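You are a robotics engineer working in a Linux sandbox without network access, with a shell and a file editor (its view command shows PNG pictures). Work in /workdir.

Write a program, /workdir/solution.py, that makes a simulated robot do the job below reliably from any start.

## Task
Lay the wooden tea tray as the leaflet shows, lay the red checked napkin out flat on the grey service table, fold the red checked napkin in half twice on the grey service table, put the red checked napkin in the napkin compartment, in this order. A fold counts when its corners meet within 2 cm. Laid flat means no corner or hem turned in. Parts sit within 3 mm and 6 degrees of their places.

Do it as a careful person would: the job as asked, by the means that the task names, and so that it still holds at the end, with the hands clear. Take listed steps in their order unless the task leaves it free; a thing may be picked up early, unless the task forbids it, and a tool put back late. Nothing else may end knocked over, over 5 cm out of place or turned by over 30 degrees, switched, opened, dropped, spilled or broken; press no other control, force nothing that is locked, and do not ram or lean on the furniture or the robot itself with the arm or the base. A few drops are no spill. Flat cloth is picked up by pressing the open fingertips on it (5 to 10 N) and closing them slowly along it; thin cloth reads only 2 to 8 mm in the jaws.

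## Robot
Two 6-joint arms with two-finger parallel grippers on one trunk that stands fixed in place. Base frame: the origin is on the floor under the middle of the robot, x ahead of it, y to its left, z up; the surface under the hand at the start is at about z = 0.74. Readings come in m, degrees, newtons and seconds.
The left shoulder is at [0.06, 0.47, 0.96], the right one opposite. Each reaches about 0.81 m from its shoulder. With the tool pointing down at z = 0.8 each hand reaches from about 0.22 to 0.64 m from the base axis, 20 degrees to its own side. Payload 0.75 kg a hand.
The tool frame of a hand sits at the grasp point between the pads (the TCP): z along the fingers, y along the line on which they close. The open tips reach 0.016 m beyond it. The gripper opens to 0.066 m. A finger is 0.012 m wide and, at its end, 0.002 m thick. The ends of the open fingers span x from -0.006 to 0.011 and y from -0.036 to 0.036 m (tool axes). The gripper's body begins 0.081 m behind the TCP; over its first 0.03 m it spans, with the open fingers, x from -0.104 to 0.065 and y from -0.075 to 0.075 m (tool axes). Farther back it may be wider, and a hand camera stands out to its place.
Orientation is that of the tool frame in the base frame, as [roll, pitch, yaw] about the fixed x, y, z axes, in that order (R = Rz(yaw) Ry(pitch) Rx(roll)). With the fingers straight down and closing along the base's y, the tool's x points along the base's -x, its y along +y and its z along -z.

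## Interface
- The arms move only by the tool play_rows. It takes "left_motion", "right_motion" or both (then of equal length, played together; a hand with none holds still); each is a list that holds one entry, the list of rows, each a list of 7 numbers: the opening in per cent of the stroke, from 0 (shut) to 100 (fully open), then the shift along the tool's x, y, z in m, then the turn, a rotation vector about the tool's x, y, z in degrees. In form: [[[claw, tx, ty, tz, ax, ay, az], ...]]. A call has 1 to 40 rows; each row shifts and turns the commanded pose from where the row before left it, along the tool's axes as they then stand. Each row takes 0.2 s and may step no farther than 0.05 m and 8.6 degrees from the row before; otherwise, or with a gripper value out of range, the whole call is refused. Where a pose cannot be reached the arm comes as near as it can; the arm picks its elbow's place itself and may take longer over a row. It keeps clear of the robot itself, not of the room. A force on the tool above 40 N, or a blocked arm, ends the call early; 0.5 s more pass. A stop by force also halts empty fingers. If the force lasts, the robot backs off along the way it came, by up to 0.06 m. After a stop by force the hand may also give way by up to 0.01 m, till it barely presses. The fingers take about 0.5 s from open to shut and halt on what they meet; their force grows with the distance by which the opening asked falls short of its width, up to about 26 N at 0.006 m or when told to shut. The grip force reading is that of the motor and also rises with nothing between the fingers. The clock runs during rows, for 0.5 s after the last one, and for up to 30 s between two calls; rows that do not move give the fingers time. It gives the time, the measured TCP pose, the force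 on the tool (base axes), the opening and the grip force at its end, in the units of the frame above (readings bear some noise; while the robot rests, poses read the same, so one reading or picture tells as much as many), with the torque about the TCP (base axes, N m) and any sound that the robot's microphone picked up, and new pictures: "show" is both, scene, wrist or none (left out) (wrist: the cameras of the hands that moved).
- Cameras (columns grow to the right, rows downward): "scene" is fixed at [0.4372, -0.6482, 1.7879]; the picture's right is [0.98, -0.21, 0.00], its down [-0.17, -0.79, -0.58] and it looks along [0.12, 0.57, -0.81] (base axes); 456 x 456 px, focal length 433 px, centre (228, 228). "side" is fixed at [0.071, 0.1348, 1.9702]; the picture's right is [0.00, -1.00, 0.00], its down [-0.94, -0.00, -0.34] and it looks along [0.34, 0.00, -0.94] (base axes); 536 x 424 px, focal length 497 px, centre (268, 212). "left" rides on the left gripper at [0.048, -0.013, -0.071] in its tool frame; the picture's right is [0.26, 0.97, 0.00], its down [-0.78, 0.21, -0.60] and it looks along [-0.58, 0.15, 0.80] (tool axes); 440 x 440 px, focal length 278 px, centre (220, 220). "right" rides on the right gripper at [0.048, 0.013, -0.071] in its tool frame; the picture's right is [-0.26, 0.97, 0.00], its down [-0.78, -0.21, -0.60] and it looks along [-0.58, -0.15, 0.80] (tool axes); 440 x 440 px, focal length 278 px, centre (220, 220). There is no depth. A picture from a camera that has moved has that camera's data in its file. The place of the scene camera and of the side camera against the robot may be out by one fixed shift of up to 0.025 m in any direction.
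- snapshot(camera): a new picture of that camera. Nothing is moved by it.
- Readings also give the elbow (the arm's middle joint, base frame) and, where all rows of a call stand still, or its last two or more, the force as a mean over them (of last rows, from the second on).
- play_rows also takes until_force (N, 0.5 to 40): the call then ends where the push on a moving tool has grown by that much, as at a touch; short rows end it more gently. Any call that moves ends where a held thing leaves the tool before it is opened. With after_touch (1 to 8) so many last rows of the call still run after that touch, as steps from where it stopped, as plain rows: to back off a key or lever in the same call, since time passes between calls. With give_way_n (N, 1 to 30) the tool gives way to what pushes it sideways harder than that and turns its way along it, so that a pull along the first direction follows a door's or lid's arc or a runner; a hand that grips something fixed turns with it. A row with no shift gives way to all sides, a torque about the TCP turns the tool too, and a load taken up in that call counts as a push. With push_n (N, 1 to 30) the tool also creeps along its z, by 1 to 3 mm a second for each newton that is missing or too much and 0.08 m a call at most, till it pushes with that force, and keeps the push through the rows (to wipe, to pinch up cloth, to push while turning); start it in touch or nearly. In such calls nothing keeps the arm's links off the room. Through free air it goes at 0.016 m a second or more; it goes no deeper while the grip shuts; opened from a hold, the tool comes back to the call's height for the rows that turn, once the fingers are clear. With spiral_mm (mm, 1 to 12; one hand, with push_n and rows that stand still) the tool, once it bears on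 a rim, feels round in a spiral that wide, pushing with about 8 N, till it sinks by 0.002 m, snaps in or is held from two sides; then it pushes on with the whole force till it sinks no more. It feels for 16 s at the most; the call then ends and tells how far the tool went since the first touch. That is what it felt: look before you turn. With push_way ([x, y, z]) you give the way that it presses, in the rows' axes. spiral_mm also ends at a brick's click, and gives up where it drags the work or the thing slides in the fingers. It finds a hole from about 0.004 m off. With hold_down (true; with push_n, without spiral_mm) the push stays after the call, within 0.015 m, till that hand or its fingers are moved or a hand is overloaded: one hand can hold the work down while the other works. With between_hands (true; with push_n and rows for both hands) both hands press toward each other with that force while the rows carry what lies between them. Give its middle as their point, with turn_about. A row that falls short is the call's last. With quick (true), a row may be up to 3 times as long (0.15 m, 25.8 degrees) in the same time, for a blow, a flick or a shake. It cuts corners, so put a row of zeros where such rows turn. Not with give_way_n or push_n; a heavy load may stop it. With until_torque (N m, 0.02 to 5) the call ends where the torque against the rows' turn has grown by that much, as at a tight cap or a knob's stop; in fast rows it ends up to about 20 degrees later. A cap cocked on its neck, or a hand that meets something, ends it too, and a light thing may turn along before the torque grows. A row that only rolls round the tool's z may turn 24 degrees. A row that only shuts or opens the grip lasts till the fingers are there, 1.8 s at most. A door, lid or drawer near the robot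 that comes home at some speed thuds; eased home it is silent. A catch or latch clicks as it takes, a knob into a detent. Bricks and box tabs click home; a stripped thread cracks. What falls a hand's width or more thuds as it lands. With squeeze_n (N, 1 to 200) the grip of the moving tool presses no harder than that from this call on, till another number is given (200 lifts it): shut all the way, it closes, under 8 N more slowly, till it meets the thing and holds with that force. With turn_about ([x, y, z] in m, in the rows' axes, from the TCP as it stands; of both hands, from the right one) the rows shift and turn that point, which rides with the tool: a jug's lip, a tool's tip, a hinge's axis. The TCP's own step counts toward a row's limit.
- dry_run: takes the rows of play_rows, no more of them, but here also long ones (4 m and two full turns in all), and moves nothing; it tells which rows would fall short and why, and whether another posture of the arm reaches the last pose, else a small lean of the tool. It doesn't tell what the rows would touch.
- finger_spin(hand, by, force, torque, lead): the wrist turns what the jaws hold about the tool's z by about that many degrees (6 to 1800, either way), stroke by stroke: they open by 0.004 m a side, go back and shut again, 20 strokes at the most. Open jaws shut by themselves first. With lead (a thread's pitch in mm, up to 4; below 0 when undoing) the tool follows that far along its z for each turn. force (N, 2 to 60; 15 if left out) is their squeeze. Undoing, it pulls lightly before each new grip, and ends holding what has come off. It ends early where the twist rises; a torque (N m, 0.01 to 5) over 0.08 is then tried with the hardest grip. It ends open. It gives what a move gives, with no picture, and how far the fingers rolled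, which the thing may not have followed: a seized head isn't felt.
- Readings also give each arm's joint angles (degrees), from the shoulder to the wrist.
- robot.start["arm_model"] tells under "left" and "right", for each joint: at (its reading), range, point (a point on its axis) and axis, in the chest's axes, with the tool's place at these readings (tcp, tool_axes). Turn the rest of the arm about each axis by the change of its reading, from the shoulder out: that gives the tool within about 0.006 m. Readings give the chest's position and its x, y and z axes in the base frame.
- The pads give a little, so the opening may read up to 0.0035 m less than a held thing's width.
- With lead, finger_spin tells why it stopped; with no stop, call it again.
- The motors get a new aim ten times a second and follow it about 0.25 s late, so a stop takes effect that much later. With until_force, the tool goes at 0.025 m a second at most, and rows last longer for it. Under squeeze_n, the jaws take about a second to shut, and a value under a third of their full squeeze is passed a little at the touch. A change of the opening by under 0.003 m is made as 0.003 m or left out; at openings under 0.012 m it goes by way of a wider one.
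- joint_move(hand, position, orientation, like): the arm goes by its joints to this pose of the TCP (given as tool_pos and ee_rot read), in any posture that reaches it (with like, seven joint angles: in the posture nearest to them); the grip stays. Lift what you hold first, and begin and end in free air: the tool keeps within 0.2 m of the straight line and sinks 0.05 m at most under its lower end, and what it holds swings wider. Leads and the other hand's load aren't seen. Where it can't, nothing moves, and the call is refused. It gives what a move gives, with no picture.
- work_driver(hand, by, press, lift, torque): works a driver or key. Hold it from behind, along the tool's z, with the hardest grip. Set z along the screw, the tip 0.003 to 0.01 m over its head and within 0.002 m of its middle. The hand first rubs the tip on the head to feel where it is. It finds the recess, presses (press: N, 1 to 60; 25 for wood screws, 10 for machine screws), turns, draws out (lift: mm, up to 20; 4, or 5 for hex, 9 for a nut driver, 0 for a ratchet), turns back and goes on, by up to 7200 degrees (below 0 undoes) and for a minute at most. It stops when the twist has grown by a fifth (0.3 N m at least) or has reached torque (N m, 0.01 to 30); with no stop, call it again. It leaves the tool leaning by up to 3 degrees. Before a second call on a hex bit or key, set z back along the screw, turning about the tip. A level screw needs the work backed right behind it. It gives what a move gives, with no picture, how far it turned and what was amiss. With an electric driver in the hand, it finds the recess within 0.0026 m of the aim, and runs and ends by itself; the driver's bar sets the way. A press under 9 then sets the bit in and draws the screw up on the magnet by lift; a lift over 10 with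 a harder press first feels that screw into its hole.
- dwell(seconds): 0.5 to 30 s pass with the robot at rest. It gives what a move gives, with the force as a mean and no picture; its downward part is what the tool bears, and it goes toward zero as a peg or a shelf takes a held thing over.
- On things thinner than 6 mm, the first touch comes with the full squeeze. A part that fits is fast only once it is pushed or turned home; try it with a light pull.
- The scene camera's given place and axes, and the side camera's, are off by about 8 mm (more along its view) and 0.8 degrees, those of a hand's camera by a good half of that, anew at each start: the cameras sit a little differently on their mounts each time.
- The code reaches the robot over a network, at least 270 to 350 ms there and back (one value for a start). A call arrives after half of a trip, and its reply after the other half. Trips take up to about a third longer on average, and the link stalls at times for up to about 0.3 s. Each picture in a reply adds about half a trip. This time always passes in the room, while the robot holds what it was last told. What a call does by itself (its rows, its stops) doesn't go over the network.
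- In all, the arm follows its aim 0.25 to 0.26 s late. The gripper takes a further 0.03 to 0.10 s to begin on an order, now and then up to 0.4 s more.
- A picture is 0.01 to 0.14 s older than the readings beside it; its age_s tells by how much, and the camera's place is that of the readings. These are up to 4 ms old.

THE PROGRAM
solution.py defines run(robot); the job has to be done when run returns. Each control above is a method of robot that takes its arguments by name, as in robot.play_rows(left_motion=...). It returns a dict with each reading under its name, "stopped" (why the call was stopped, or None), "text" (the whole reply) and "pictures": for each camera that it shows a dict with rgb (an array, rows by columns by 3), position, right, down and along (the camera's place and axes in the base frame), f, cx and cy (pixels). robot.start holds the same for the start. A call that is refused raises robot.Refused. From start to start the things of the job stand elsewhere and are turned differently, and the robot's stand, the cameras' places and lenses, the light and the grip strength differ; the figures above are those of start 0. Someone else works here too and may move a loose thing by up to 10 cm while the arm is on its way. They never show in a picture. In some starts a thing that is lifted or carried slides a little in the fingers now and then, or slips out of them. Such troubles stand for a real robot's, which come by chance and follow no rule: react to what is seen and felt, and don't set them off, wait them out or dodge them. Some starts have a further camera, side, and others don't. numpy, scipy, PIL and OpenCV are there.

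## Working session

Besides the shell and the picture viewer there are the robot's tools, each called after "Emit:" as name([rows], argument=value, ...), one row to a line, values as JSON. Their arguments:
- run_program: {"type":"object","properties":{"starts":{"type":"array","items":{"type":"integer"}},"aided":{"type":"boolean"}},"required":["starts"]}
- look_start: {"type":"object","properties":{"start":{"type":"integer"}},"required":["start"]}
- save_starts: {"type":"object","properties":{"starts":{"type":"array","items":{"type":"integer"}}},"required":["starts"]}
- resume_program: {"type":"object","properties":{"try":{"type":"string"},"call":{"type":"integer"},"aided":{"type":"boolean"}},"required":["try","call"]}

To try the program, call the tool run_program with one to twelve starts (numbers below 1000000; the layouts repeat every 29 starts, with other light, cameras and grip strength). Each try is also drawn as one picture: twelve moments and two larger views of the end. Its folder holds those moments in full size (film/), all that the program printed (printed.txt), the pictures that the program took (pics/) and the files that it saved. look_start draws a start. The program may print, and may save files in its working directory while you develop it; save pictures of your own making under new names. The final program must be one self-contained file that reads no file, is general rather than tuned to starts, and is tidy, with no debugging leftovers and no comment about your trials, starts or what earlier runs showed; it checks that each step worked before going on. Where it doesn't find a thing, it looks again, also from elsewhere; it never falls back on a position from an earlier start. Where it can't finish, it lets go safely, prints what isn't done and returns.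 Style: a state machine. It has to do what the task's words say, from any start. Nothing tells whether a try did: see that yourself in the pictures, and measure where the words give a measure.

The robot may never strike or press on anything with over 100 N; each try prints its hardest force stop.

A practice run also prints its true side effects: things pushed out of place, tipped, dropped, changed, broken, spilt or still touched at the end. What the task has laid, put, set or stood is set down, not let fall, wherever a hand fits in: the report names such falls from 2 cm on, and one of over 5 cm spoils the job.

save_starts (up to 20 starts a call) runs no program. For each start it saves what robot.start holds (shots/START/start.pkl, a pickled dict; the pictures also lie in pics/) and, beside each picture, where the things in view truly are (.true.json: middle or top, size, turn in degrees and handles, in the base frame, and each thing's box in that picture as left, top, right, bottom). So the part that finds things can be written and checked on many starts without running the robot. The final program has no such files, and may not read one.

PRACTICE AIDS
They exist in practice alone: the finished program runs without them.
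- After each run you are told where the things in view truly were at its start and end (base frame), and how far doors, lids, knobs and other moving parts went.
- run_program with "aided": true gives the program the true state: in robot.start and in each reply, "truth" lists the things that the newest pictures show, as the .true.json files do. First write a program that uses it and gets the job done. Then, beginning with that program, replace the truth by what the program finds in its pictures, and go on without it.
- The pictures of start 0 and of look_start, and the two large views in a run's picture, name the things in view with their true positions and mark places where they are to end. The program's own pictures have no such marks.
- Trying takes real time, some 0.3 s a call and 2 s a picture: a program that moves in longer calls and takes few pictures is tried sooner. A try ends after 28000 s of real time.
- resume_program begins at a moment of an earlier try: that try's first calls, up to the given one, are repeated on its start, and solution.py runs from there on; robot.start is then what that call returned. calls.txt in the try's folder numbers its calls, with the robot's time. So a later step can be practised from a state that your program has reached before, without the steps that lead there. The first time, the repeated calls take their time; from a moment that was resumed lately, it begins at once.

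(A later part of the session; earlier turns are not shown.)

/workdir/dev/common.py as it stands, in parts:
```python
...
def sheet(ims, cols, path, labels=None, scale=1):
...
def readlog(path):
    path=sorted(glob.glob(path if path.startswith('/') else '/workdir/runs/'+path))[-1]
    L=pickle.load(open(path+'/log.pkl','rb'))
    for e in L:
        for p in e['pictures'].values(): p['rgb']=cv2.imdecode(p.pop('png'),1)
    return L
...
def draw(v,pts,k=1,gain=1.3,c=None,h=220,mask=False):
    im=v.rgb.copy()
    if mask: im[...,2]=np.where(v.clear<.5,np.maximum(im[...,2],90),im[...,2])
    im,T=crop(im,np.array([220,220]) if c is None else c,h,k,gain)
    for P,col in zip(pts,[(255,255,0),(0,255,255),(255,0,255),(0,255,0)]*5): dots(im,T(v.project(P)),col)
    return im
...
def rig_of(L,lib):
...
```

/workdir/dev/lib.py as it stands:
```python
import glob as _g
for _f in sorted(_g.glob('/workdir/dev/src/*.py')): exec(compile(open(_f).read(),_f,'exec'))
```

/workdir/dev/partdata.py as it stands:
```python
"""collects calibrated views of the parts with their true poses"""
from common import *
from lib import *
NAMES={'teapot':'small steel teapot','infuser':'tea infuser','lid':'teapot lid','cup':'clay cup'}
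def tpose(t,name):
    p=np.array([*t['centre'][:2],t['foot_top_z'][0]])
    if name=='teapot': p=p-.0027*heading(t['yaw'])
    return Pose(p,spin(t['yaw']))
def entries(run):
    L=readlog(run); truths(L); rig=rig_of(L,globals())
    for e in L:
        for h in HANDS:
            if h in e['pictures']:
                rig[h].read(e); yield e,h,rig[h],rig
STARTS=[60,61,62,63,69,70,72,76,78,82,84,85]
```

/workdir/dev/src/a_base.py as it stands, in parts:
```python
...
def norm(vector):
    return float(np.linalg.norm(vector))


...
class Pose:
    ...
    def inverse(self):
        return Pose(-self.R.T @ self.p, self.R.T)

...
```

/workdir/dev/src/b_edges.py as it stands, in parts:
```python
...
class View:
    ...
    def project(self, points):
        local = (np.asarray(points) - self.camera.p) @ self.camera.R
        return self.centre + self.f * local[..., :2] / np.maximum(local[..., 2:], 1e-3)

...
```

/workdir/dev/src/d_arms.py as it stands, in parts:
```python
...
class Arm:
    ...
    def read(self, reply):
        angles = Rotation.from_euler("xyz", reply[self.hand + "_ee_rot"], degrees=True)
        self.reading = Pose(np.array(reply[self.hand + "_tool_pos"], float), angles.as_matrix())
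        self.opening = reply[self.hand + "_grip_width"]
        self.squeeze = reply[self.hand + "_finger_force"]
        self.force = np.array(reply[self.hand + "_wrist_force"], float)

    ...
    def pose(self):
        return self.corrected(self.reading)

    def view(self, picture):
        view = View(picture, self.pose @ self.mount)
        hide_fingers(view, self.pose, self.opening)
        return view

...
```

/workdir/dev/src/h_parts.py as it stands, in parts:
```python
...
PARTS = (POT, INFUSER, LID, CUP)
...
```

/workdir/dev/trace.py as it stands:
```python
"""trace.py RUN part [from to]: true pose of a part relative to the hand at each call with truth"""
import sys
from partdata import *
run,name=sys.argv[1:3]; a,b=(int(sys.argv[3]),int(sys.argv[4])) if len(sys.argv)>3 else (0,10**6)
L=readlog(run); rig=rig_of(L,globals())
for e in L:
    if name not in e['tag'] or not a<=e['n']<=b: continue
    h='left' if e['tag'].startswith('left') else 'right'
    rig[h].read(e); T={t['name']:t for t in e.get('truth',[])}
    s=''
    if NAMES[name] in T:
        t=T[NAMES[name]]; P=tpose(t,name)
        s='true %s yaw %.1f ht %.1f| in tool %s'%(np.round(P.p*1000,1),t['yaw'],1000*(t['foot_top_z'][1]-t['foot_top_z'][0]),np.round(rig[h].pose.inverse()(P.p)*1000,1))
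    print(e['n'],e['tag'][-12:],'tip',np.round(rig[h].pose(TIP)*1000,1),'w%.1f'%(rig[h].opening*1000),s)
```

```bash
cd /workdir/dev; ls old old/src_019; grep -n -A3 "^POT" old/src_019/*.py; grep -n -A14 "def grip_pose" old/src_019/*.py; grep -n -A28 "def plan_grip" old/src_019/*.py; grep -E "teapot" -A8 ../runs/016_start62/out.txt | head -40; grep -hE "teapot lean" ../runs/016_*/out.txt
```

```text
old:
src_019

old/src_019:
a_base.py
b_edges.py
c_fingers.py
d_arms.py
e_tray.py
f_napkin.py
g_folding.py
h_parts.py
i_handling.py
y_job.py
old/src_019/h_parts.py:18:POT = Part("teapot", 0.08, 0.071, 0.0735, 0.0318, 0.0025, 0.02, LARGE_MAT)
old/src_019/h_parts.py-19-INFUSER = Part("infuser", 0.048, 0.029, 0.042, 0.0, 0.058, FULL_OPENING, LARGE_MAT + 0.026 * UP)
old/src_019/h_parts.py-20-LID = Part("lid", 0.03, 0.029, 0.015, 0.0, 0.015, 0.036, LARGE_MAT + 0.074 * UP)
old/src_019/h_parts.py-21-CUP = Part("cup", 0.062, 0.029, 0.042, 0.0, 0.056, FULL_OPENING, SMALL_MAT)
old/src_019/i_handling.py:29:def grip_pose(part, foot, forward, lean, side=1):
old/src_019/i_handling.py-30-    point = foot + part.grip_height * UP + side * part.grip_aside * heading(forward + 90)
old/src_019/i_handling.py-31-    axes = facing(forward, lean)
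old/src_019/i_handling.py-32-    return standing_on(point, axes) if part.grip_aside else Pose(point - axes @ TIP, axes)
old/src_019/i_handling.py-33-
old/src_019/i_handling.py-34-
old/src_019/i_handling.py-35-def awkwardness(hand, pose, opening, obstacles):
old/src_019/i_handling.py-36-    """A cost for having the hand at a pose and above it; infinite where it can't be there."""
old/src_019/i_handling.py-37-    if not (within_reach(hand, pose) and within_reach(hand, pose.raised(0.055))):
old/src_019/i_handling.py-38-        return np.inf
old/src_019/i_handling.py-39-    joints, (centres, radii) = joints_of(hand, pose), hand_balls(pose, opening)
old/src_019/i_handling.py-40-    outward = np.max(np.abs(centres[:, 1]) + radii) - max(0.6, abs(pose.p[1]) + 0.03)
old/src_019/i_handling.py-41-    return (abs(joints[5]) / 90 + abs(joints[3]) / 30 + max(45 - joints[2], 0) / 10 + 100 * max(outward, 0)
old/src_019/i_handling.py-42-            + 400 * rise_needed(centres, radii, obstacles, 0.008))
old/src_019/i_handling.py-43-
old/src_019/i_handling.py:45:def plan_grip(hand, part, source, goal, obstacles, keep_turn):
old/src_019/i_handling.py-46-    """The tool's poses for taking a part at one pose and setting it down, upright, at another."""
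old/src_019/i_handling.py-47-    best = (np.inf, None, None)
old/src_019/i_handling.py-48-    change = bearing(goal.R[:, 0]) - bearing(source.R[:, 0])
old/src_019/i_handling.py-49-    for lean in range(0, 46, 5):
old/src_019/i_handling.py-50-        if lean / 6 > best[0]:
old/src_019/i_handling.py-51-            break
old/src_019/i_handling.py-52-        for side in (1, -1) if part.grip_aside else (1,):
old/src_019/i_handling.py-53-            forwards = range(-180, 180, 10)
old/src_019/i_handling.py-54-            takes = {f: grip_pose(part, source.p, f, lean, side) for f in forwards}
old/src_019/i_handling.py-55-            puts = {f: grip_pose(part, goal.p, f + change * keep_turn, lean, side) for f in forwards}
old/src_019/i_handling.py-56-            taking = {f: awkwardness(hand, takes[f], part.opening, obstacles) for f in forwards}
old/src_019/i_handling.py-57-            putting = {f: awkwardness(hand, puts[f], part.opening, obstacles) for f in forwards}
old/src_019/i_handling.py-58-            for first in forwards:
old/src_019/i_handling.py-59-                last = first if keep_turn else min(putting, key=putting.get)
old/src_019/i_handling.py-60-                cost = lean / 6 + taking[first] + putting[last]
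old/src_019/i_handling.py-61-                if cost < best[0]:
old/src_019/i_handling.py-62-                    best = cost, takes[first], puts[last]
old/src_019/i_handling.py-63-    if best[1] is None:
old/src_019/i_handling.py-64-        raise Trouble(f"the {hand} hand can't take the {part.name} there")
old/src_019/i_handling.py-65-    return best[1:]
old/src_019/i_handling.py-66-
old/src_019/i_handling.py-67-
old/src_019/i_handling.py-68-def low_route(hand, part, held, start, end, obstacles, floor):
old/src_019/i_handling.py-69-    """Poses that carry a part upright from start to end, round the other parts and no higher than need be."""
old/src_019/i_handling.py-70-    turning = wrap(bearing(end.R[:, 1]) - bearing(start.R[:, 1]))
old/src_019/i_handling.py-71-    natural = joints_of(hand, end)[[0, 5]] - joints_of(hand, start)[[0, 5]]
old/src_019/i_handling.py-72-    turning += 360 * np.round((natural[0] - natural[1] - turning) / 360)
old/src_019/i_handling.py-73-    first, last, shares = (start @ held).p, (end @ held).p, np.linspace(0, 1, 25)
left teapot lean 25 down [-1.7 -0.4  0.2] [-2.6  0.9 -1.2] shut [-2.9  1.5 -0.8] w 0.0153 18.3 
   gripped [-4.  1.  0.] yaw -8 tilt 0 fresh
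   lifted w0.0086 [ -6.1   0.4 -18.2] yaw -8 tilt 0 fresh
   carried w0.0000 [49.  40.  -6.9] yaw 44 tilt 3 fresh
   set [-1.6  1.   3.5] [ 1.1 -1.7  0.7] F [-0.5  1.4  5.7] 
   set [44.1 42.  -1. ] yaw 51 tilt 0 fresh
   AFTER [38.1 38.  -1. ] yaw 48 tilt 1 fresh
right teapot lean 5 down [-0.7 -1.2 -1.6] [-0.5 -0.1  0.5] shut [-0.9  1.9  0.4] w 0.0032 27.5 
   gripped [6. 6. 0.] yaw -8 tilt 1 fresh
   lifted w0.0032 [ 5.8  5.7 -0.5] yaw -8 tilt 0 fresh
   carried w0.0032 [-2.1 -0.1 -0.3] yaw -8 tilt 0 fresh
   set [0.9 0.2 5.9] [-0.4 -0.3  3.9] [-1.  -0.8 -0.8] F [-2.9 -1.1  1.9] 
   set [-3.5  0.3  0. ] yaw -8 tilt 0 fresh
   AFTER [-3.5  0.3  0. ] yaw -8 tilt 0 fresh
left infuser lean 0 down [ 0.2  0.1 -1.6] [-0.2 -0.3  0.8] shut [-0.5 -0.4  1.2] w 0.0569 28.2 
   gripped [0. 1. 0.] yaw 0 tilt 0 fresh
left teapot lean 0 down [ 0.8 -0.3 -0.2] [ 0.8 -0.3 -0.2] shut [ 0.2  0.1 -0.9] w 0.0027 33.0 
right teapot lean 0 down [-1.1  1.   1.2] [-0.2  0.9  1.5] shut [-0.4  1.4  1.8] w 0.0029 33.2 
left teapot lean 35 down [1.7 0.3 2.7] [-0.3 -0.2  0. ] shut [-0.4 -1.5  0.9] w 0.0025 33.0 
left teapot lean 25 down [-1.7 -0.4  0.2] [-2.6  0.9 -1.2] shut [-2.9  1.5 -0.8] w 0.0153 18.3 
right teapot lean 5 down [-0.7 -1.2 -1.6] [-0.5 -0.1  0.5] shut [-0.9  1.9  0.4] w 0.0032 27.5 
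left teapot lean 0 down [-0.3  0.4  1. ] [-0.5 -1.   0.9] shut [ 0.5 -1.1  1.8] w 0.0019 28.1 
right teapot lean 0 down [-0.5 -1.3  0. ] [-0.2 -0.6 -1.6] shut [-2.7 -1.5 -1.3] w 0.0023 28.0 
left teapot lean 0 down [-0.1  0.1  0.3] [-0.1  0.1  0.3] shut [-0.9 -4.7  0.4] w 0.002 24.7 
right teapot lean 0 down [0.2 0.7 1.7] [0.1 0.7 0.9] shut [0.2 0.7 1. ] w 0.0031 25.0 
left teapot lean 0 down [0.7 0.8 0.3] [ 1.7 -0.2  2.1] shut [ 2.6 -0.7  2.6] w 0.0027 30.6 
right teapot lean 0 down [-0.   1.9  0.3] [-0.4  0.6  0.4] shut [0.2 0.6 0.8] w 0.0027 29.8 
left teapot lean 0 down [0.9 1.  1.2] [-0.5  0.7 -1.3] shut [ 0.2  0.  -0.1] w 0.0025 25.8 
left teapot lean 0 down [-0.6 -0.1 -0.2] [-0.7 -0.7  0.3] shut [-0.2 -0.3  0.2] w 0.0032 24.2 
right teapot lean 0 down [ 1.5 -0.3 -0.1] [1.2 0.1 0.1] shut [-0.2 -0.8  0.5] w 0.002 24.0 
left teapot lean 0 down [ 1.1 -1.8  3.2] [-0.3  0.8 -1.3] shut [-0.7  0.3 -0.5] w 0.0022 21.3 
right teapot lean 0 down [0.2 0.1 0.3] [0.2 0.1 0.3] shut [-0.7 -1.4 -3.4] w 0.003 21.0 
left teapot lean 0 down [-0.4 -1.4 -0.7] [-0.3 -0.3 -0.7] shut [ 0.4 -0.3  0.6] w 0.0025 33.3 
right teapot lean 0 down [ 0.6 -1.4  0.5] [ 0.2 -0.9  1.9] shut [-0.5  1.7  4.9] w 0.002 33.0 
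left teapot lean 0 down [-1.5  0.3  1.1] [ 0.2  0.4 -0.9] shut [ 1.9 -0.4  1.8] w 0.0021 32.8 
right teapot lean 10 down [0.5 0.  0.2] [0.5 0.  0.2] shut [ 0.5 -0.5 -0.6] w 0.0021 33.5 
left teapot lean 0 down [-0.4 -1.2  2. ] [-0.3  0.3  0.7] shut [0.8 0.4 2.6] w 0.003 33.0 
right teapot lean 0 down [ 0.4 -0.7 -1. ] [0.8 1.3 2.5] shut [2.5 3.7 4.6] w 0.0018 32.7 
```

```bash
cd /workdir/dev; for s in 60 61 62 63 69 70 72 76 78 82 84 85; do echo == $s; awk '/^(left|right) /{printf "\n%s %s:",$1,$2} /lifted|carried/{printf " %s",$2} /AFTER/{printf " %s",$0}' ../runs/016_start$s/out.txt | grep -E "right|teapot"; done 2>&1 | cut -c1-130
```

```text
== 60
right tray:
right tray:
right tray:
right tray:
right tray:
left teapot: w0.0025 w0.0025    AFTER [-0.9 -5.  -1. ] yaw -0 tilt 0 fresh
right teapot: w0.0029 w0.0029    AFTER [ 1.1 -2.3  0. ] yaw -5 tilt 0 fresh
right infuser: w0.0550 w0.0550    AFTER [-7. -3. -1.] yaw -2 tilt 0 fresh
right lid: w0.0144 w0.0144    AFTER [ 0.  3. -8.] yaw -1 tilt 0 fresh
right cup: w0.0558 w0.0558    AFTER [ 1.1 -2.3  0. ] yaw -1 tilt 0 fresh
== 61
right tray:
right tray:
right tray:
right tray:
right tray:
left teapot: w0.0025 w0.0000    AFTER [336.4 376.   -1. ] yaw 79 tilt 0 fresh
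== 62
right tray:
right tray:
right tray:
right tray:
right tray:
left teapot: w0.0086 w0.0000    AFTER [38.1 38.  -1. ] yaw 48 tilt 1 fresh
right teapot: w0.0032 w0.0032    AFTER [-3.5  0.3  0. ] yaw -8 tilt 0 fresh
right infuser: w0.0569 w0.0569    AFTER [-14.   6.  16.] yaw 6 tilt 30 fresh
right lid: w0.0145 w0.0145    AFTER [-136.   14.  -76.] yaw 57 tilt 0 fresh
right cup: w0.0548 w0.0548    AFTER [-4.5 -1.7  0. ] yaw -0 tilt 0 fresh
== 63
right tray:
right tray:
right tray:
right tray:
right tray:
left teapot: w0.0019 w0.0019    AFTER [-4.8  0.   0. ] yaw 1 tilt 0 fresh
right teapot: w0.0023 w0.0019    AFTER [ 4.3 -3.6  0. ] yaw 15 tilt 0 fresh
right infuser: w0.0566 w0.0566    AFTER [ 1. -7. -1.] yaw -7 tilt 0 fresh
right lid: w0.0144 w0.0144    AFTER [-1.  1. -8.] yaw 0 tilt 0 fresh
right cup: w0.0547 w0.0547    AFTER [0.1 1.4 0. ] yaw 1 tilt 0 fresh r
== 69
right tray:
right tray:
right tray:
right tray:
right tray:
left teapot: w0.0021 w0.0020    AFTER [-0.9 -2.  -1. ] yaw -4 tilt 0 fresh
right teapot: w0.0030 w0.0026    AFTER [ 4.3 -0.1  0. ] yaw 13 tilt 0 fresh
right infuser: w0.0568 w0.0568    AFTER [ 1.  3. -1.] yaw 0 tilt 0 fresh
right lid: w0.0135 w0.0133    AFTER [ 1.  2. -8.] yaw 2 tilt 0 fresh
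right cup: w0.0558 w0.0550    AFTER [1.7 2.9 0. ] yaw -7 tilt 0 fresh
== 70
right tray:
right tray:
right tray:
right tray:
right tray:
left teapot: w0.0027 w0.0027    AFTER [5.8 1.  0. ] yaw 5 tilt 0 fresh
right teapot: w0.0027 w0.0027    AFTER [ 4.  -1.6  0. ] yaw 5 tilt 0 fresh
right infuser: w0.0564 w0.0564    AFTER [ 2. -1. -1.] yaw -8 tilt 0 fresh
right lid: w0.0143 w0.0143    AFTER [ 1.  4. -8.] yaw -4 tilt 9 fresh
right cup: w0.0548 w0.0548    AFTER [1.6 3.4 0. ] yaw 0 tilt 0 fresh
== 72
right tray:
right tray:
right tray:
right tray:
right tray:
left teapot: w0.0025 w0.0000    AFTER [ 54.7 287.   -1. ] yaw -69 tilt 0 fresh
== 76
right tray:
right tray:
right tray:
right tray:
right tray:
left teapot: w0.0030 w0.0030    AFTER [2.3 2.  0. ] yaw 7 tilt 0 fresh
right teapot: w0.0020 w0.0020    AFTER [2.4 0.5 0. ] yaw -1 tilt 0 fresh
right infuser: w0.0550 w0.0550    AFTER [-1.  6. -1.] yaw 1 tilt 0 fresh
right lid: w0.0143 w0.0143    AFTER [ 1.  3. -8.] yaw 1 tilt 0 fresh
right cup: w0.0555 w0.0555    AFTER [ 1.1 -0.5  0. ] yaw 0 tilt 0 fresh
== 78
right tray:
right tray:
right tray:
right tray:
right tray:
left teapot: w0.0022 w0.0022    AFTER [-0.8 -4.  -1. ] yaw 2 tilt 0 fresh
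right teapot: w0.0030 w0.0030    AFTER [ 0.  -3.1  0. ] yaw 2 tilt 0 fresh
right infuser: w0.0562 w0.0551    AFTER [-2.  2. -1.] yaw 7 tilt 0 fresh
right lid: w0.0144 w0.0144    AFTER [-1.  1. -8.] yaw -1 tilt 11 fresh
right cup: w0.0562 w0.0562    AFTER [ 0.6 -1.1  0. ] yaw 0 tilt 0 fresh
== 82
right tray:
right tray:
right tray:
right tray:
right tray:
left teapot: w0.0025 w0.0020    AFTER [ 7.6 -3.  -1. ] yaw 2 tilt 0 fresh
right teapot: w0.0020 w0.0000    AFTER [-15.8 257.6 -40. ] yaw 96 tilt 90 fresh
right infuser: w0.0550 w0.0550    AFTER [1. 0. 6.] yaw -1 tilt 0 fresh
right lid: w0.0145 w0.0145    AFTER [ 8. -1. 18.] yaw -1 tilt 1 fresh
right cup: w0.0558 w0.0558    AFTER [-0.6 -0.4  0. ] yaw 0 tilt 0 fresh
== 84
right tray:
right tray:
right tray:
right tray:
right tray:
left teapot: w0.0021 w0.0021    AFTER [ 2.7 -2.   0. ] yaw -7 tilt 0 fresh
right teapot: w0.0021 w0.0021    AFTER [ 5.7 -4.7  0. ] yaw 0 tilt 0 fresh
right infuser: w0.0567 w0.0567    AFTER [ 3. -4. -1.] yaw -5 tilt 0 fresh
right lid: w0.0143 w0.0143    AFTER [ 2.  5. -1.] yaw 6 tilt 4 fresh
right cup: w0.0553 w0.0553    AFTER [ 1.7  3.3 -1. ] yaw 0 tilt 3 fresh
== 85
right tray:
right tray:
right tray:
right tray:
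right tray:
left teapot: w0.0029 w0.0030    AFTER [-2. -4.  0.] yaw 1 tilt 0 fresh
right teapot: w0.0000 w0.0000    AFTER [-190.9  317.6   -7. ] yaw -56 tilt 0 fresh
right infuser: w0.0651 w0.0651    AFTER [6. 4. 0.] yaw -13 tilt 0 fresh
right lid: w0.0143 w0.0143    AFTER [-3.  2. -9.] yaw 2 tilt 10 fresh
right cup: w0.0559 w0.0559    AFTER [1.7 1.6 0. ] yaw 0 tilt 0 fresh
```

```bash
cd /workdir/dev; python3 - <<'E'
from partdata import *
ims=[];lab=[]
for run,ns in (('020_start120',(29,36,37,41,55,56,72,73)),('020_start144',None)):
  for e,h,arm,rig in entries(run):
    if (ns and e['n'] in ns):
        v=arm.view(e['pictures'][h]); ims.append(draw(v,[],k=.85)); lab.append(f"{e['n']} {e['tag']}")
sheet(ims,4,'/workdir/view/a.png',lab)
E
```

```text
(no output)
```

View /workdir/view/a.png

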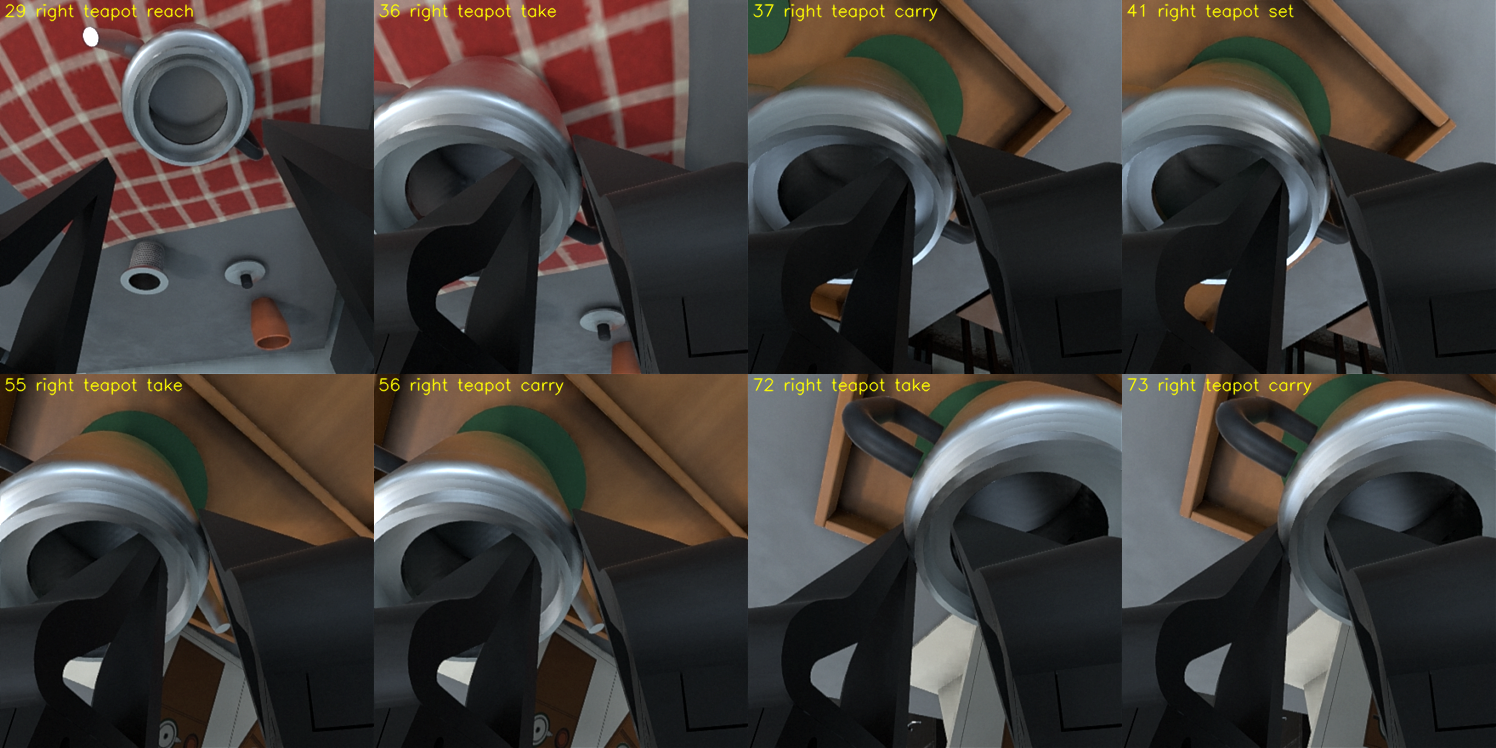

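```bash
cd /workdir/runs; for s in 140 121 118 130; do echo == $s; grep -B11 "check lid" 020_start$s/out.txt | grep -v STATE; done; echo; grep -B8 -A3 "cup is not in the hand" 020_start140/out.txt;  grep -B8 -A3 "cup doesn't stay" 020_start121/out.txt; grep -B5  "get down round the teapot" 020_start144/out.txt; grep -B5 "infuser is not in the" 020_start123/out.txt | cut -c1-150
```

```text
== 140
   near lid 1.66 [-0.2  0.3 -0.1] cost 0.0
   take [1.2 0.9 1.4] None
   held w14.3 0.24 1.00 [ 10.7 -38.4  -1.4] [0. 0. 0.]
   held w14.3 0.92 0.50 [-0.   0.3 -0.2] [0.5 0.2 0. ]
   low [ 1.3  1.2 18.6]
   low [-0.6  0.5 14.7]
   low [ 0.   0.9 13.1]
   low [-0.1 -0.2 11.4]
   set [2.1 0.7 7. ] [-3.3  0.1 11.6]
  check lid 1.24 [2.6 0.5 2.9] 0.0
== 121
   near lid 1.67 [ 0.2 -0.  -0.6] cost 0.3
   take [ 0.9 -0.2  1.2] None
   held w14.3 0.21 0.80 [ -6.  -41.7   1.3] [0. 0. 0.]
   held w14.3 0.91 0.46 [0.3 0.6 0. ] [0.9 0.1 0. ]
   low [ 0.4  1.9 17.8]
   low [ 0.1 -1.  14.8]
   low [-0.6 -1.2 13.6]
   low [-0.1  0.5 11.1]
   set [0.9 0.1 4. ] [-4.8 -0.5  4.6]
  check lid 1.36 [2.6 0.6 2.7] 0.0
== 118
   near lid 1.71 [ 0.2  0.5 -0.3] cost 0.0
   take [ 0.6 -0.1 -1.3] None
   held w14.1 0.34 0.82 [-14.8 -36.2   2.8] [0. 0. 0.]
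   held w14.1 0.94 0.53 [-0.   0.1 -0.1] [ 0.2 -0.1 -0. ]
   low [ 1.1 -0.5 18.2]
   low [-0.3 -0.2 14.9]
   low [-1.1  0.6 13.3]
   low [-0.   0.8 10.2]
   low [ 0.  -0.1 10.1]
   set [0.6 0.3 1.8] [-0.8 -0.6  1.7]
  check lid 1.49 [ 0.9 -0.1  0.1] 0.0
== 130
   take [-1.2 -1.7 -2.4] None
   held w14.4 0.20 0.95 [  0.6 -34.1  -0.7] [0. 0. 0.]
   held w14.4 0.85 0.45 [0.8 0.1 0. ] [-0.8 -0.2  0. ]
   low [-0.6  1.5 17.5]
   low [ 0.9  0.8 15.6]
   low [ 0.9 -1.4 15.2]
   low [-0.1 -0.8 11.5]
   low [-0.3 -0.9  9.2]
   low [ 1.   0.8 10.3]
   set [0.2 1.3 4.7] [-0.3 -1.   9.9]
  check lid 1.51 [0.3 0.1 0.7] 0.0

   low [-0.1 -0.2 11.4]
   set [2.1 0.7 7. ] [-3.3  0.1 11.6]
STATE check_part t 397 n 196
  check lid 1.24 [2.6 0.5 2.9] 0.0
STATE next_part t 398 n 197
STATE place_part t 398 n 197
   near cup 1.09 [ 7.4 -2.1 -7.6] cost 0.6
   take [-0.5 -1.5 -1.4] None
place_part: the cup is not in the hand (None)
STATE find_parts t 420 n 210
STATE next_part t 431 n 214
STATE hand_over t 431 n 214
   set [0.9 0.1 4. ] [-4.8 -0.5  4.6]
STATE check_part t 393 n 201
  check lid 1.36 [2.6 0.6 2.7] 0.0
STATE next_part t 394 n 202
STATE place_part t 394 n 202
   near cup 0.64 [10.  -3.2 -4. ] cost 1.2
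   near cup 1.31 [ 11.5  -2.  -14.1] cost 1.0
   near cup 1.04 [ 10.5  -3.3 -10.6] cost 1.0
place_part: the cup doesn't stay where it is
STATE find_parts t 414 n 210
STATE next_part t 420 n 212
STATE hand_over t 420 n 212
   held w14.7 0.19 0.37 [0.1 0.8 1.4] [0. 0. 0.]
   set [-0.1 -1.  -0.3] [-3.6  3.   5.3]
STATE place_part t 94 n 32
   near teapot 1.09 [-3.  -4.8 -6.2] cost 1.9
   take [0.6 2.6 3.5] stopped in row 2 (right hand): the force on the tool passed its limit at 40 N (the readings are from after the stop); the commanded pose is now the measured one
place_part: the hand doesn't get down round the teapot
   held w55.6 0.83 0.92 [ 0.  -0.1  0. ] [-0.3 -0.2 -0. ]
   set [ 1.9 -0.9 -1. ] [-1.7  3.6  1.4]
STATE place_part t 289 n 143
   near infuser 1.64 [-0.   0.2 -0.2] cost 0.0
   take [ 0.3  0.4 -0.4] None
place_part: the infuser is not in the hand (stopped in row 5 (right hand): the held thing left the tool; the commanded pose is now the measured one)
STATE find_parts t 311 n 154
STATE next_part t 328 n 160
STATE place_part t 328 n 160
   near infuser 1.62 [-0.7 -0.3  0.1] cost 0.0
   take [-0.1  0.6  0.3] None
place_part: the infuser is not in the hand (stopped in row 5 (right hand): the held thing left the tool; the commanded pose is now the measured one)
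```

```bash
cd /workdir/dev; python3 - <<'E'
from partdata import *
ims=[];lab=[]
for s,tag in ((127,'check infuser'),(134,'check infuser'),(120,'check infuser'),(123,'check infuser'),(140,'check lid'),(121,'check lid'),(118,'check lid'),(120,'check lid')):
  for e,h,arm,rig in entries(f'020_start{s}'):
    if e['tag']==tag:
        v=arm.view(e['pictures'][h]); P=tpose(e['T'][NAMES['teapot']],'teapot')
        ims.append(draw(v,[],k=2.1,c=v.project(P([0,0,.07])),h=88)); lab.append(f"{s} {e['n']} {e['tag']}"); break
sheet(ims,4,'/workdir/view/a.png',lab)
E
```

```text
(no output)
```

View /workdir/view/a.png

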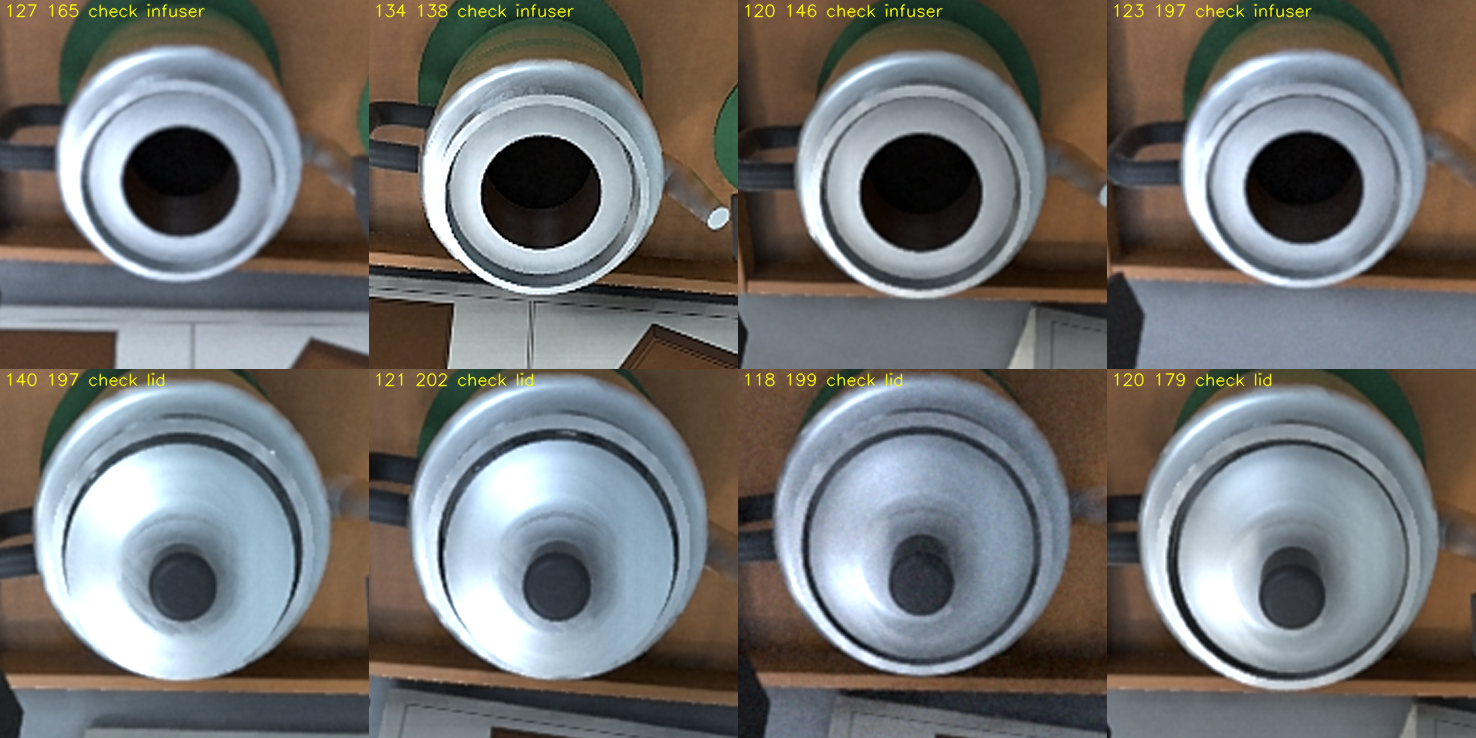

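```bash
cd /workdir/dev; python3 trace.py 020_start144 teapot 13 42 | cut -c1-150; python3 trace.py 020_start123 infuser 140 185 | cut -c1-150 | grep -v reach
```

```text
18 teapot reach tip [566.9 359.4 923.2] w65.9 true [592.8 360.6 740. ] yaw -107.0 ht 80.0| in tool [-21.7   7.1 198.3]
19 teapot reach tip [598.7 359.7 858.1] w65.9 true [592.8 360.6 740. ] yaw -107.0 ht 80.0| in tool [  8.    3.6 133.1]
20  teapot take tip [577.6 382.9 828.8] w35.8 true [592.8 360.6 740. ] yaw -107.0 ht 80.0| in tool [  0.6 -26.8 103.9]
21  teapot take tip [580.9 384.7 827.9] w35.8 true [592.8 360.6 740. ] yaw -107.0 ht 80.0| in tool [  5.1 -26.9 102.9]
22  teapot take tip [580.9 384.7 827.8] w35.8 true [592.8 360.6 740. ] yaw -107.0 ht 80.0| in tool [  4.8 -26.7 102.9]
23  teapot take tip [580.3 384.9 827.6] w35.8 true [592.8 360.6 740. ] yaw -107.0 ht 80.0| in tool [  4.3 -27.3 102.6]
24  teapot take tip [578.4 384.6 788.7] w35.8 true [592.8 360.6 740. ] yaw -107.0 ht 80.0| in tool [  2.4 -28.1  63.6]
25  teapot take tip [579.5 385.9 787.7] w35.8 true [592.8 360.6 740. ] yaw -107.0 ht 80.0| in tool [  4.3 -28.7  62.6]
26  teapot take tip [580.5 386.3 787.4] w22.1 true [592.8 360.6 740. ] yaw -107.0 ht 80.0| in tool [  5.4 -28.5  62.4]
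27  teapot take tip [580.5 387.7 788.4] w14.7 true [597.6 360.6 736. ] yaw -102.0 ht 97.0| in tool [  2.  -32.1  67.3]
28  teapot take tip [577.7 384.1 805.2] w14.7 true [594.6 356.6 752. ] yaw -102.0 ht 100.0| in tool [  1.8 -32.4  68.1]
29 teapot carry tip [415.8  40.8 802.3] w14.7 true [409.1   5.7 749. ] yaw -142.0 ht 98.0| in tool [  3.5 -36.4  67.9]
30 t teapot set tip [419.5  40.  789.4] w14.7 true [410.3   5.5 736. ] yaw -147.0 ht 99.0| in tool [  3.1 -35.9  68.3]
31 t teapot set tip [419.8  39.4 789.5] w34.6 true [408.3   6.4 741. ] yaw -148.0 ht 80.0| in tool [  5.8 -35.   63.4]
32 t teapot set tip [421.1  41.4 838. ] w34.6 true [408.3   6.4 741. ] yaw -148.0 ht 80.0| in tool [  6.4 -37.5 111.8]
33 t teapot set tip [313.8 415.9 939.2] w65.6 true [408.3   6.4 741. ] yaw -148.0 ht 80.0| in tool [ -90.6 -407.7  217.2]
34 teapot reach tip [380.8 -16.3 923.1] w65.9 true [408.3   6.4 741. ] yaw -148.0 ht 80.0| in tool [-17.5  -6.7 199.2]
35 teapot reach tip [408.4   2.6 861.1] w65.9 true [408.3   6.4 741. ] yaw -148.0 ht 80.0| in tool [  4.9   2.3 135.2]
36  teapot take tip [393.9 -29.2 831. ] w35.5 true [408.3   7.4 740. ] yaw -148.0 ht 81.0| in tool [ -5.6  38.2 106.1]
37  teapot take tip [399.5 -27.3 819.4] w35.8 true [419.3  17.5 740. ] yaw -147.0 ht 81.0| in tool [-8.7 46.9 94.7]
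38  teapot take tip [398.6 -31.1 819.8] w36.2 true [419.2  14.5 740. ] yaw -146.0 ht 81.0| in tool [-9.9 49.  94.4]
39  teapot take tip [400.9 -31.3 819.7] w35.8 true [421.2  14.5 740. ] yaw -145.0 ht 81.0| in tool [-8.2 48.8 94.7]
40  teapot take tip [402.4 -31.7 823. ] w35.8 true [434.9  -2.1 741. ] yaw -134.0 ht 80.0| in tool [-22.7  34.6  97.5]
41  teapot take tip [399.7 -27.4 785.6] w35.8 true [500.7  -9.5 741. ] yaw -170.0 ht 80.0| in tool [-92.8  34.6  61. ]
42  teapot take tip [398.8 -28.5 782.8] w51.8 true [500.7  -9.5 741. ] yaw -170.0 ht 80.0| in tool [-93.8  36.   57.6]
140 nfuser carry tip [317.8  12.2 795.8] w55.6 true [314.  11. 756.] yaw 80.0 ht 49.0| in tool [ 3.5 -4.1 54.8]
141  infuser set tip [324.1   5.7 780.8] w55.6 true [321.   5. 740.] yaw 81.0 ht 49.0| in tool [ 4.5 -3.  55.8]
142  infuser set tip [324.1   5.8 779.9] w65.5 true [321.   4. 740.] yaw 81.0 ht 49.0| in tool [ 3.6 -3.6 54.9]
143  infuser set tip [324.    5.7 802.5] w65.5 true [321.   4. 740.] yaw 81.0 ht 49.0| in tool [ 3.3 -3.4 77.5]
144  infuser set tip [316.6 421.2 941.3] w65.5 true [321.   4. 740.] yaw 81.0 ht 49.0| in tool [  -5.1 -415.3  220. ]
147 infuser take tip [321.2   7.3 798.1] w65.5 true [321.   4. 740.] yaw 81.0 ht 49.0| in tool [ 5.9 -1.6 73.1]
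148 infuser take tip [321.1   7.4 794.9] w65.5 true [321.   4. 740.] yaw 81.0 ht 49.0| in tool [ 5.9 -1.7 69.9]
149 infuser take tip [322.    7.5 781.1] w65.5 true [321.   4. 740.] yaw 81.0 ht 49.0| in tool [ 6.4 -0.9 56.1]
150 infuser take tip [321.9   6.3 778.2] w59.5 true [321.   4. 740.] yaw 81.0 ht 49.0| in tool [ 5.4 -0.3 53.2]
151 infuser take tip [322.2   6.2 778. ] w55.6 true [322.   4. 740.] yaw 80.0 ht 49.0| in tool [ 5.  -0.7 53. ]
152 infuser take tip [320.3   8.6 803.5] w0.0 true [321.   5. 740.] yaw 74.0 ht 49.0| in tool [ 6.  -3.  78.4]
153 infuser take tip [320.    8.4 803.7] w16.1 true [321.   5. 740.] yaw 74.0 ht 49.0| in tool [ 5.6 -3.2 78.6]
154 infuser take tip [317.3   4.9 846.4] w16.1 true [321.   5. 740.] yaw 74.0 ht 49.0| in tool [ -1.   -4.1 121.3]
155 infuser take tip [ 296.5 -397.3  942.2] w65.8 true [321.   5. 740.] yaw 74.0 ht 49.0| in tool [-22.6 401.5 218.7]
164 infuser take tip [322.2   7.9 799. ] w65.8 true [321.   5. 740.] yaw 74.0 ht 49.0| in tool [ 6.1 -0.2 74. ]
165 infuser take tip [321.1   8.1 796. ] w65.8 true [321.   5. 740.] yaw 74.0 ht 49.0| in tool [ 5.6 -1.4 71. ]
166 infuser take tip [320.1   7.5 793.2] w65.8 true [321.   5. 740.] yaw 74.0 ht 49.0| in tool [ 4.5 -2.2 68.2]
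167 infuser take tip [321.8   7.1 793. ] w65.8 true [321.   5. 740.] yaw 74.0 ht 49.0| in tool [ 5.4 -0.1 68. ]
168 infuser take tip [321.    8.  782.7] w65.8 true [321.   5. 740.] yaw 74.0 ht 49.0| in tool [ 5.6 -1.6 57.7]
169 infuser take tip [321.    8.2 781.8] w65.8 true [321.   5. 740.] yaw 74.0 ht 49.0| in tool [ 5.9 -1.7 56.8]
170 infuser take tip [320.3   7.3 779.8] w59.8 true [321.   5. 740.] yaw 74.0 ht 49.0| in tool [ 4.5 -1.9 54.8]
171 infuser take tip [320.5   7.3 779.4] w54.9 true [321.   5. 740.] yaw 74.0 ht 48.0| in tool [ 4.7 -1.8 54.4]
172 infuser take tip [322.1   7.4 802.2] w0.0 true [322.  -1. 740.] yaw 76.0 ht 49.0| in tool [10.6 -3.8 77.2]
173 infuser take tip [322.7   7.1 802.2] w16.1 true [322.  -1. 740.] yaw 76.0 ht 49.0| in tool [10.6 -3.  77.2]
174 infuser take tip [320.5   4.3 844.1] w16.1 true [322.  -1. 740.] yaw 76.0 ht 49.0| in tool [  4.9  -3.3 119.2]
175 infuser take tip [ 294.8 -398.2  943.2] w65.8 true [322.  -1. 740.] yaw 76.0 ht 49.0| in tool [-25.6 395.  222.2]
184 infuser take tip [322.    2.5 798.6] w65.8 true [322.  -1. 740.] yaw 76.0 ht 49.0| in tool [ 6.1 -1.8 73.6]
185 infuser take tip [322.    2.  794.4] w65.8 true [322.  -1. 740.] yaw 76.0 ht 49.0| in tool [ 5.7 -1.6 69.4]
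```

```bash
cd /workdir/dev; python3 - <<'E'
from partdata import *
ims=[];lab=[]
for s,ns in ((144,(30,32,33,34,35)),(140,(198,199,200)),(119,(13,14)),(121,(203,204))):
  for e,h,arm,rig in entries(f'020_start{s}'):
    if e['n'] in ns:
        v=arm.view(e['pictures'][h])
        ims.append(draw(v,[],k=.8)); lab.append(f"{s} {e['n']} {e['tag']}")
sheet(ims,4,'/workdir/view/a.png',lab)
E
```

```text
(no output)
```

View /workdir/view/a.png

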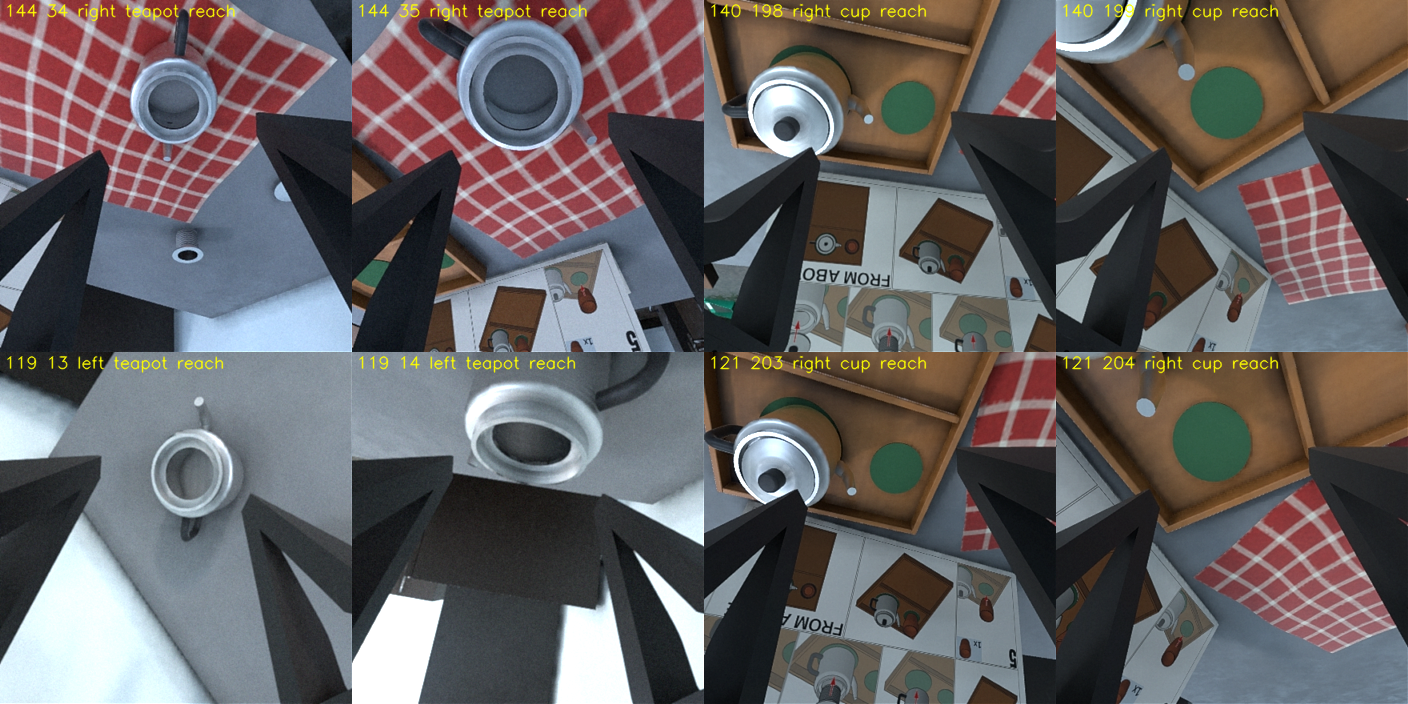

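```bash
cd /workdir/dev; cat > slides.py <<'E'
import sys,glob
from partdata import *
for run in sorted(glob.glob(f'/workdir/runs/{sys.argv[1]}_*')):
    L=readlog(run); rig=rig_of(L,globals()); cur=None; out=[]
    for e in L:
        w=e['tag'].split()
        if len(w)!=3 or w[1] not in NAMES: continue
        h,name=w[:2]; rig[h].read(e); T={t['name']:t for t in e.get('truth',[])}
        part=[p for p in PARTS if p.name==name][0]
        if NAMES[name] not in T or 'kw' not in e: continue
        if rig[h].squeeze>10 and e['kw'].get(h+'_motion',[[[9]]])[0][-1][0]==0:
            t=T[NAMES[name]]; q=rig[h].pose.inverse()(np.array(t['centre']))*1000
            if cur is None: cur=[name,h,e['n'],q,q*0,t['tilt']]
            if norm(q-cur[3])>norm(cur[4]): cur[4]=q-cur[3]
            cur[5]=max(cur[5],t['tilt'])
        elif cur:
            if norm(cur[4])>(3 if name!='teapot' else 7): out.append('%s %s n%d %s tilt %d'%(cur[1][0],cur[0],cur[2],np.round(cur[4]).astype(int),cur[5]))
            cur=None
    print(run[-3:],' | '.join(out))
E
python3 slides.py 020
```

```text
118 
119 
120 l lid n156 [ 3 -1  4] tilt 0 | l cup n187 [ 5 -2  4] tilt 1
121 l lid n176 [-3 -2  0] tilt 2 | l cup n220 [2 1 3] tilt 1
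123 l infuser n138 [3 1 5] tilt 1 | r infuser n151 [ 1 -2 24] tilt 1 | r infuser n171 [ 6 -2 22] tilt 1 | r infuser n188 [-4 -2  1] tilt 5
127 l teapot n21 [-2 -5 -6] tilt 9 | l infuser n137 [ 3 -5  3] tilt 1 | r infuser n153 [-3  0 -2] tilt 4
130 l infuser n141 [-1  3  1] tilt 1 | r infuser n154 [-4  1 -2] tilt 2 | l lid n174 [-1  3  2] tilt 1 | r lid n188 [-4  0 -1] tilt 9 | l cup n210 [-2  4  1] tilt 4 | r cup n224 [-3  0 -1] tilt 1
134 l teapot n21 [ 7 -6 -5] tilt 9 | l infuser n115 [ 3 -3 -2] tilt 1 | r infuser n129 [-8 -4 -1] tilt 12
136 l infuser n135 [ 5 -7  4] tilt 1
140 r teapot n39 [ 1  4 -7] tilt 9 | l infuser n139 [3 0 1] tilt 1 | r infuser n153 [3 2 1] tilt 2 | r lid n187 [4 1 0] tilt 3 | r cup n207 [ 1 -2 18] tilt 0 | l cup n223 [4 1 3] tilt 1
142 l teapot n32 [-4 -6 -3] tilt 9 | r infuser n140 [-6  2 -3] tilt 12
144 l infuser n111 [-3 -3  1] tilt 1
```

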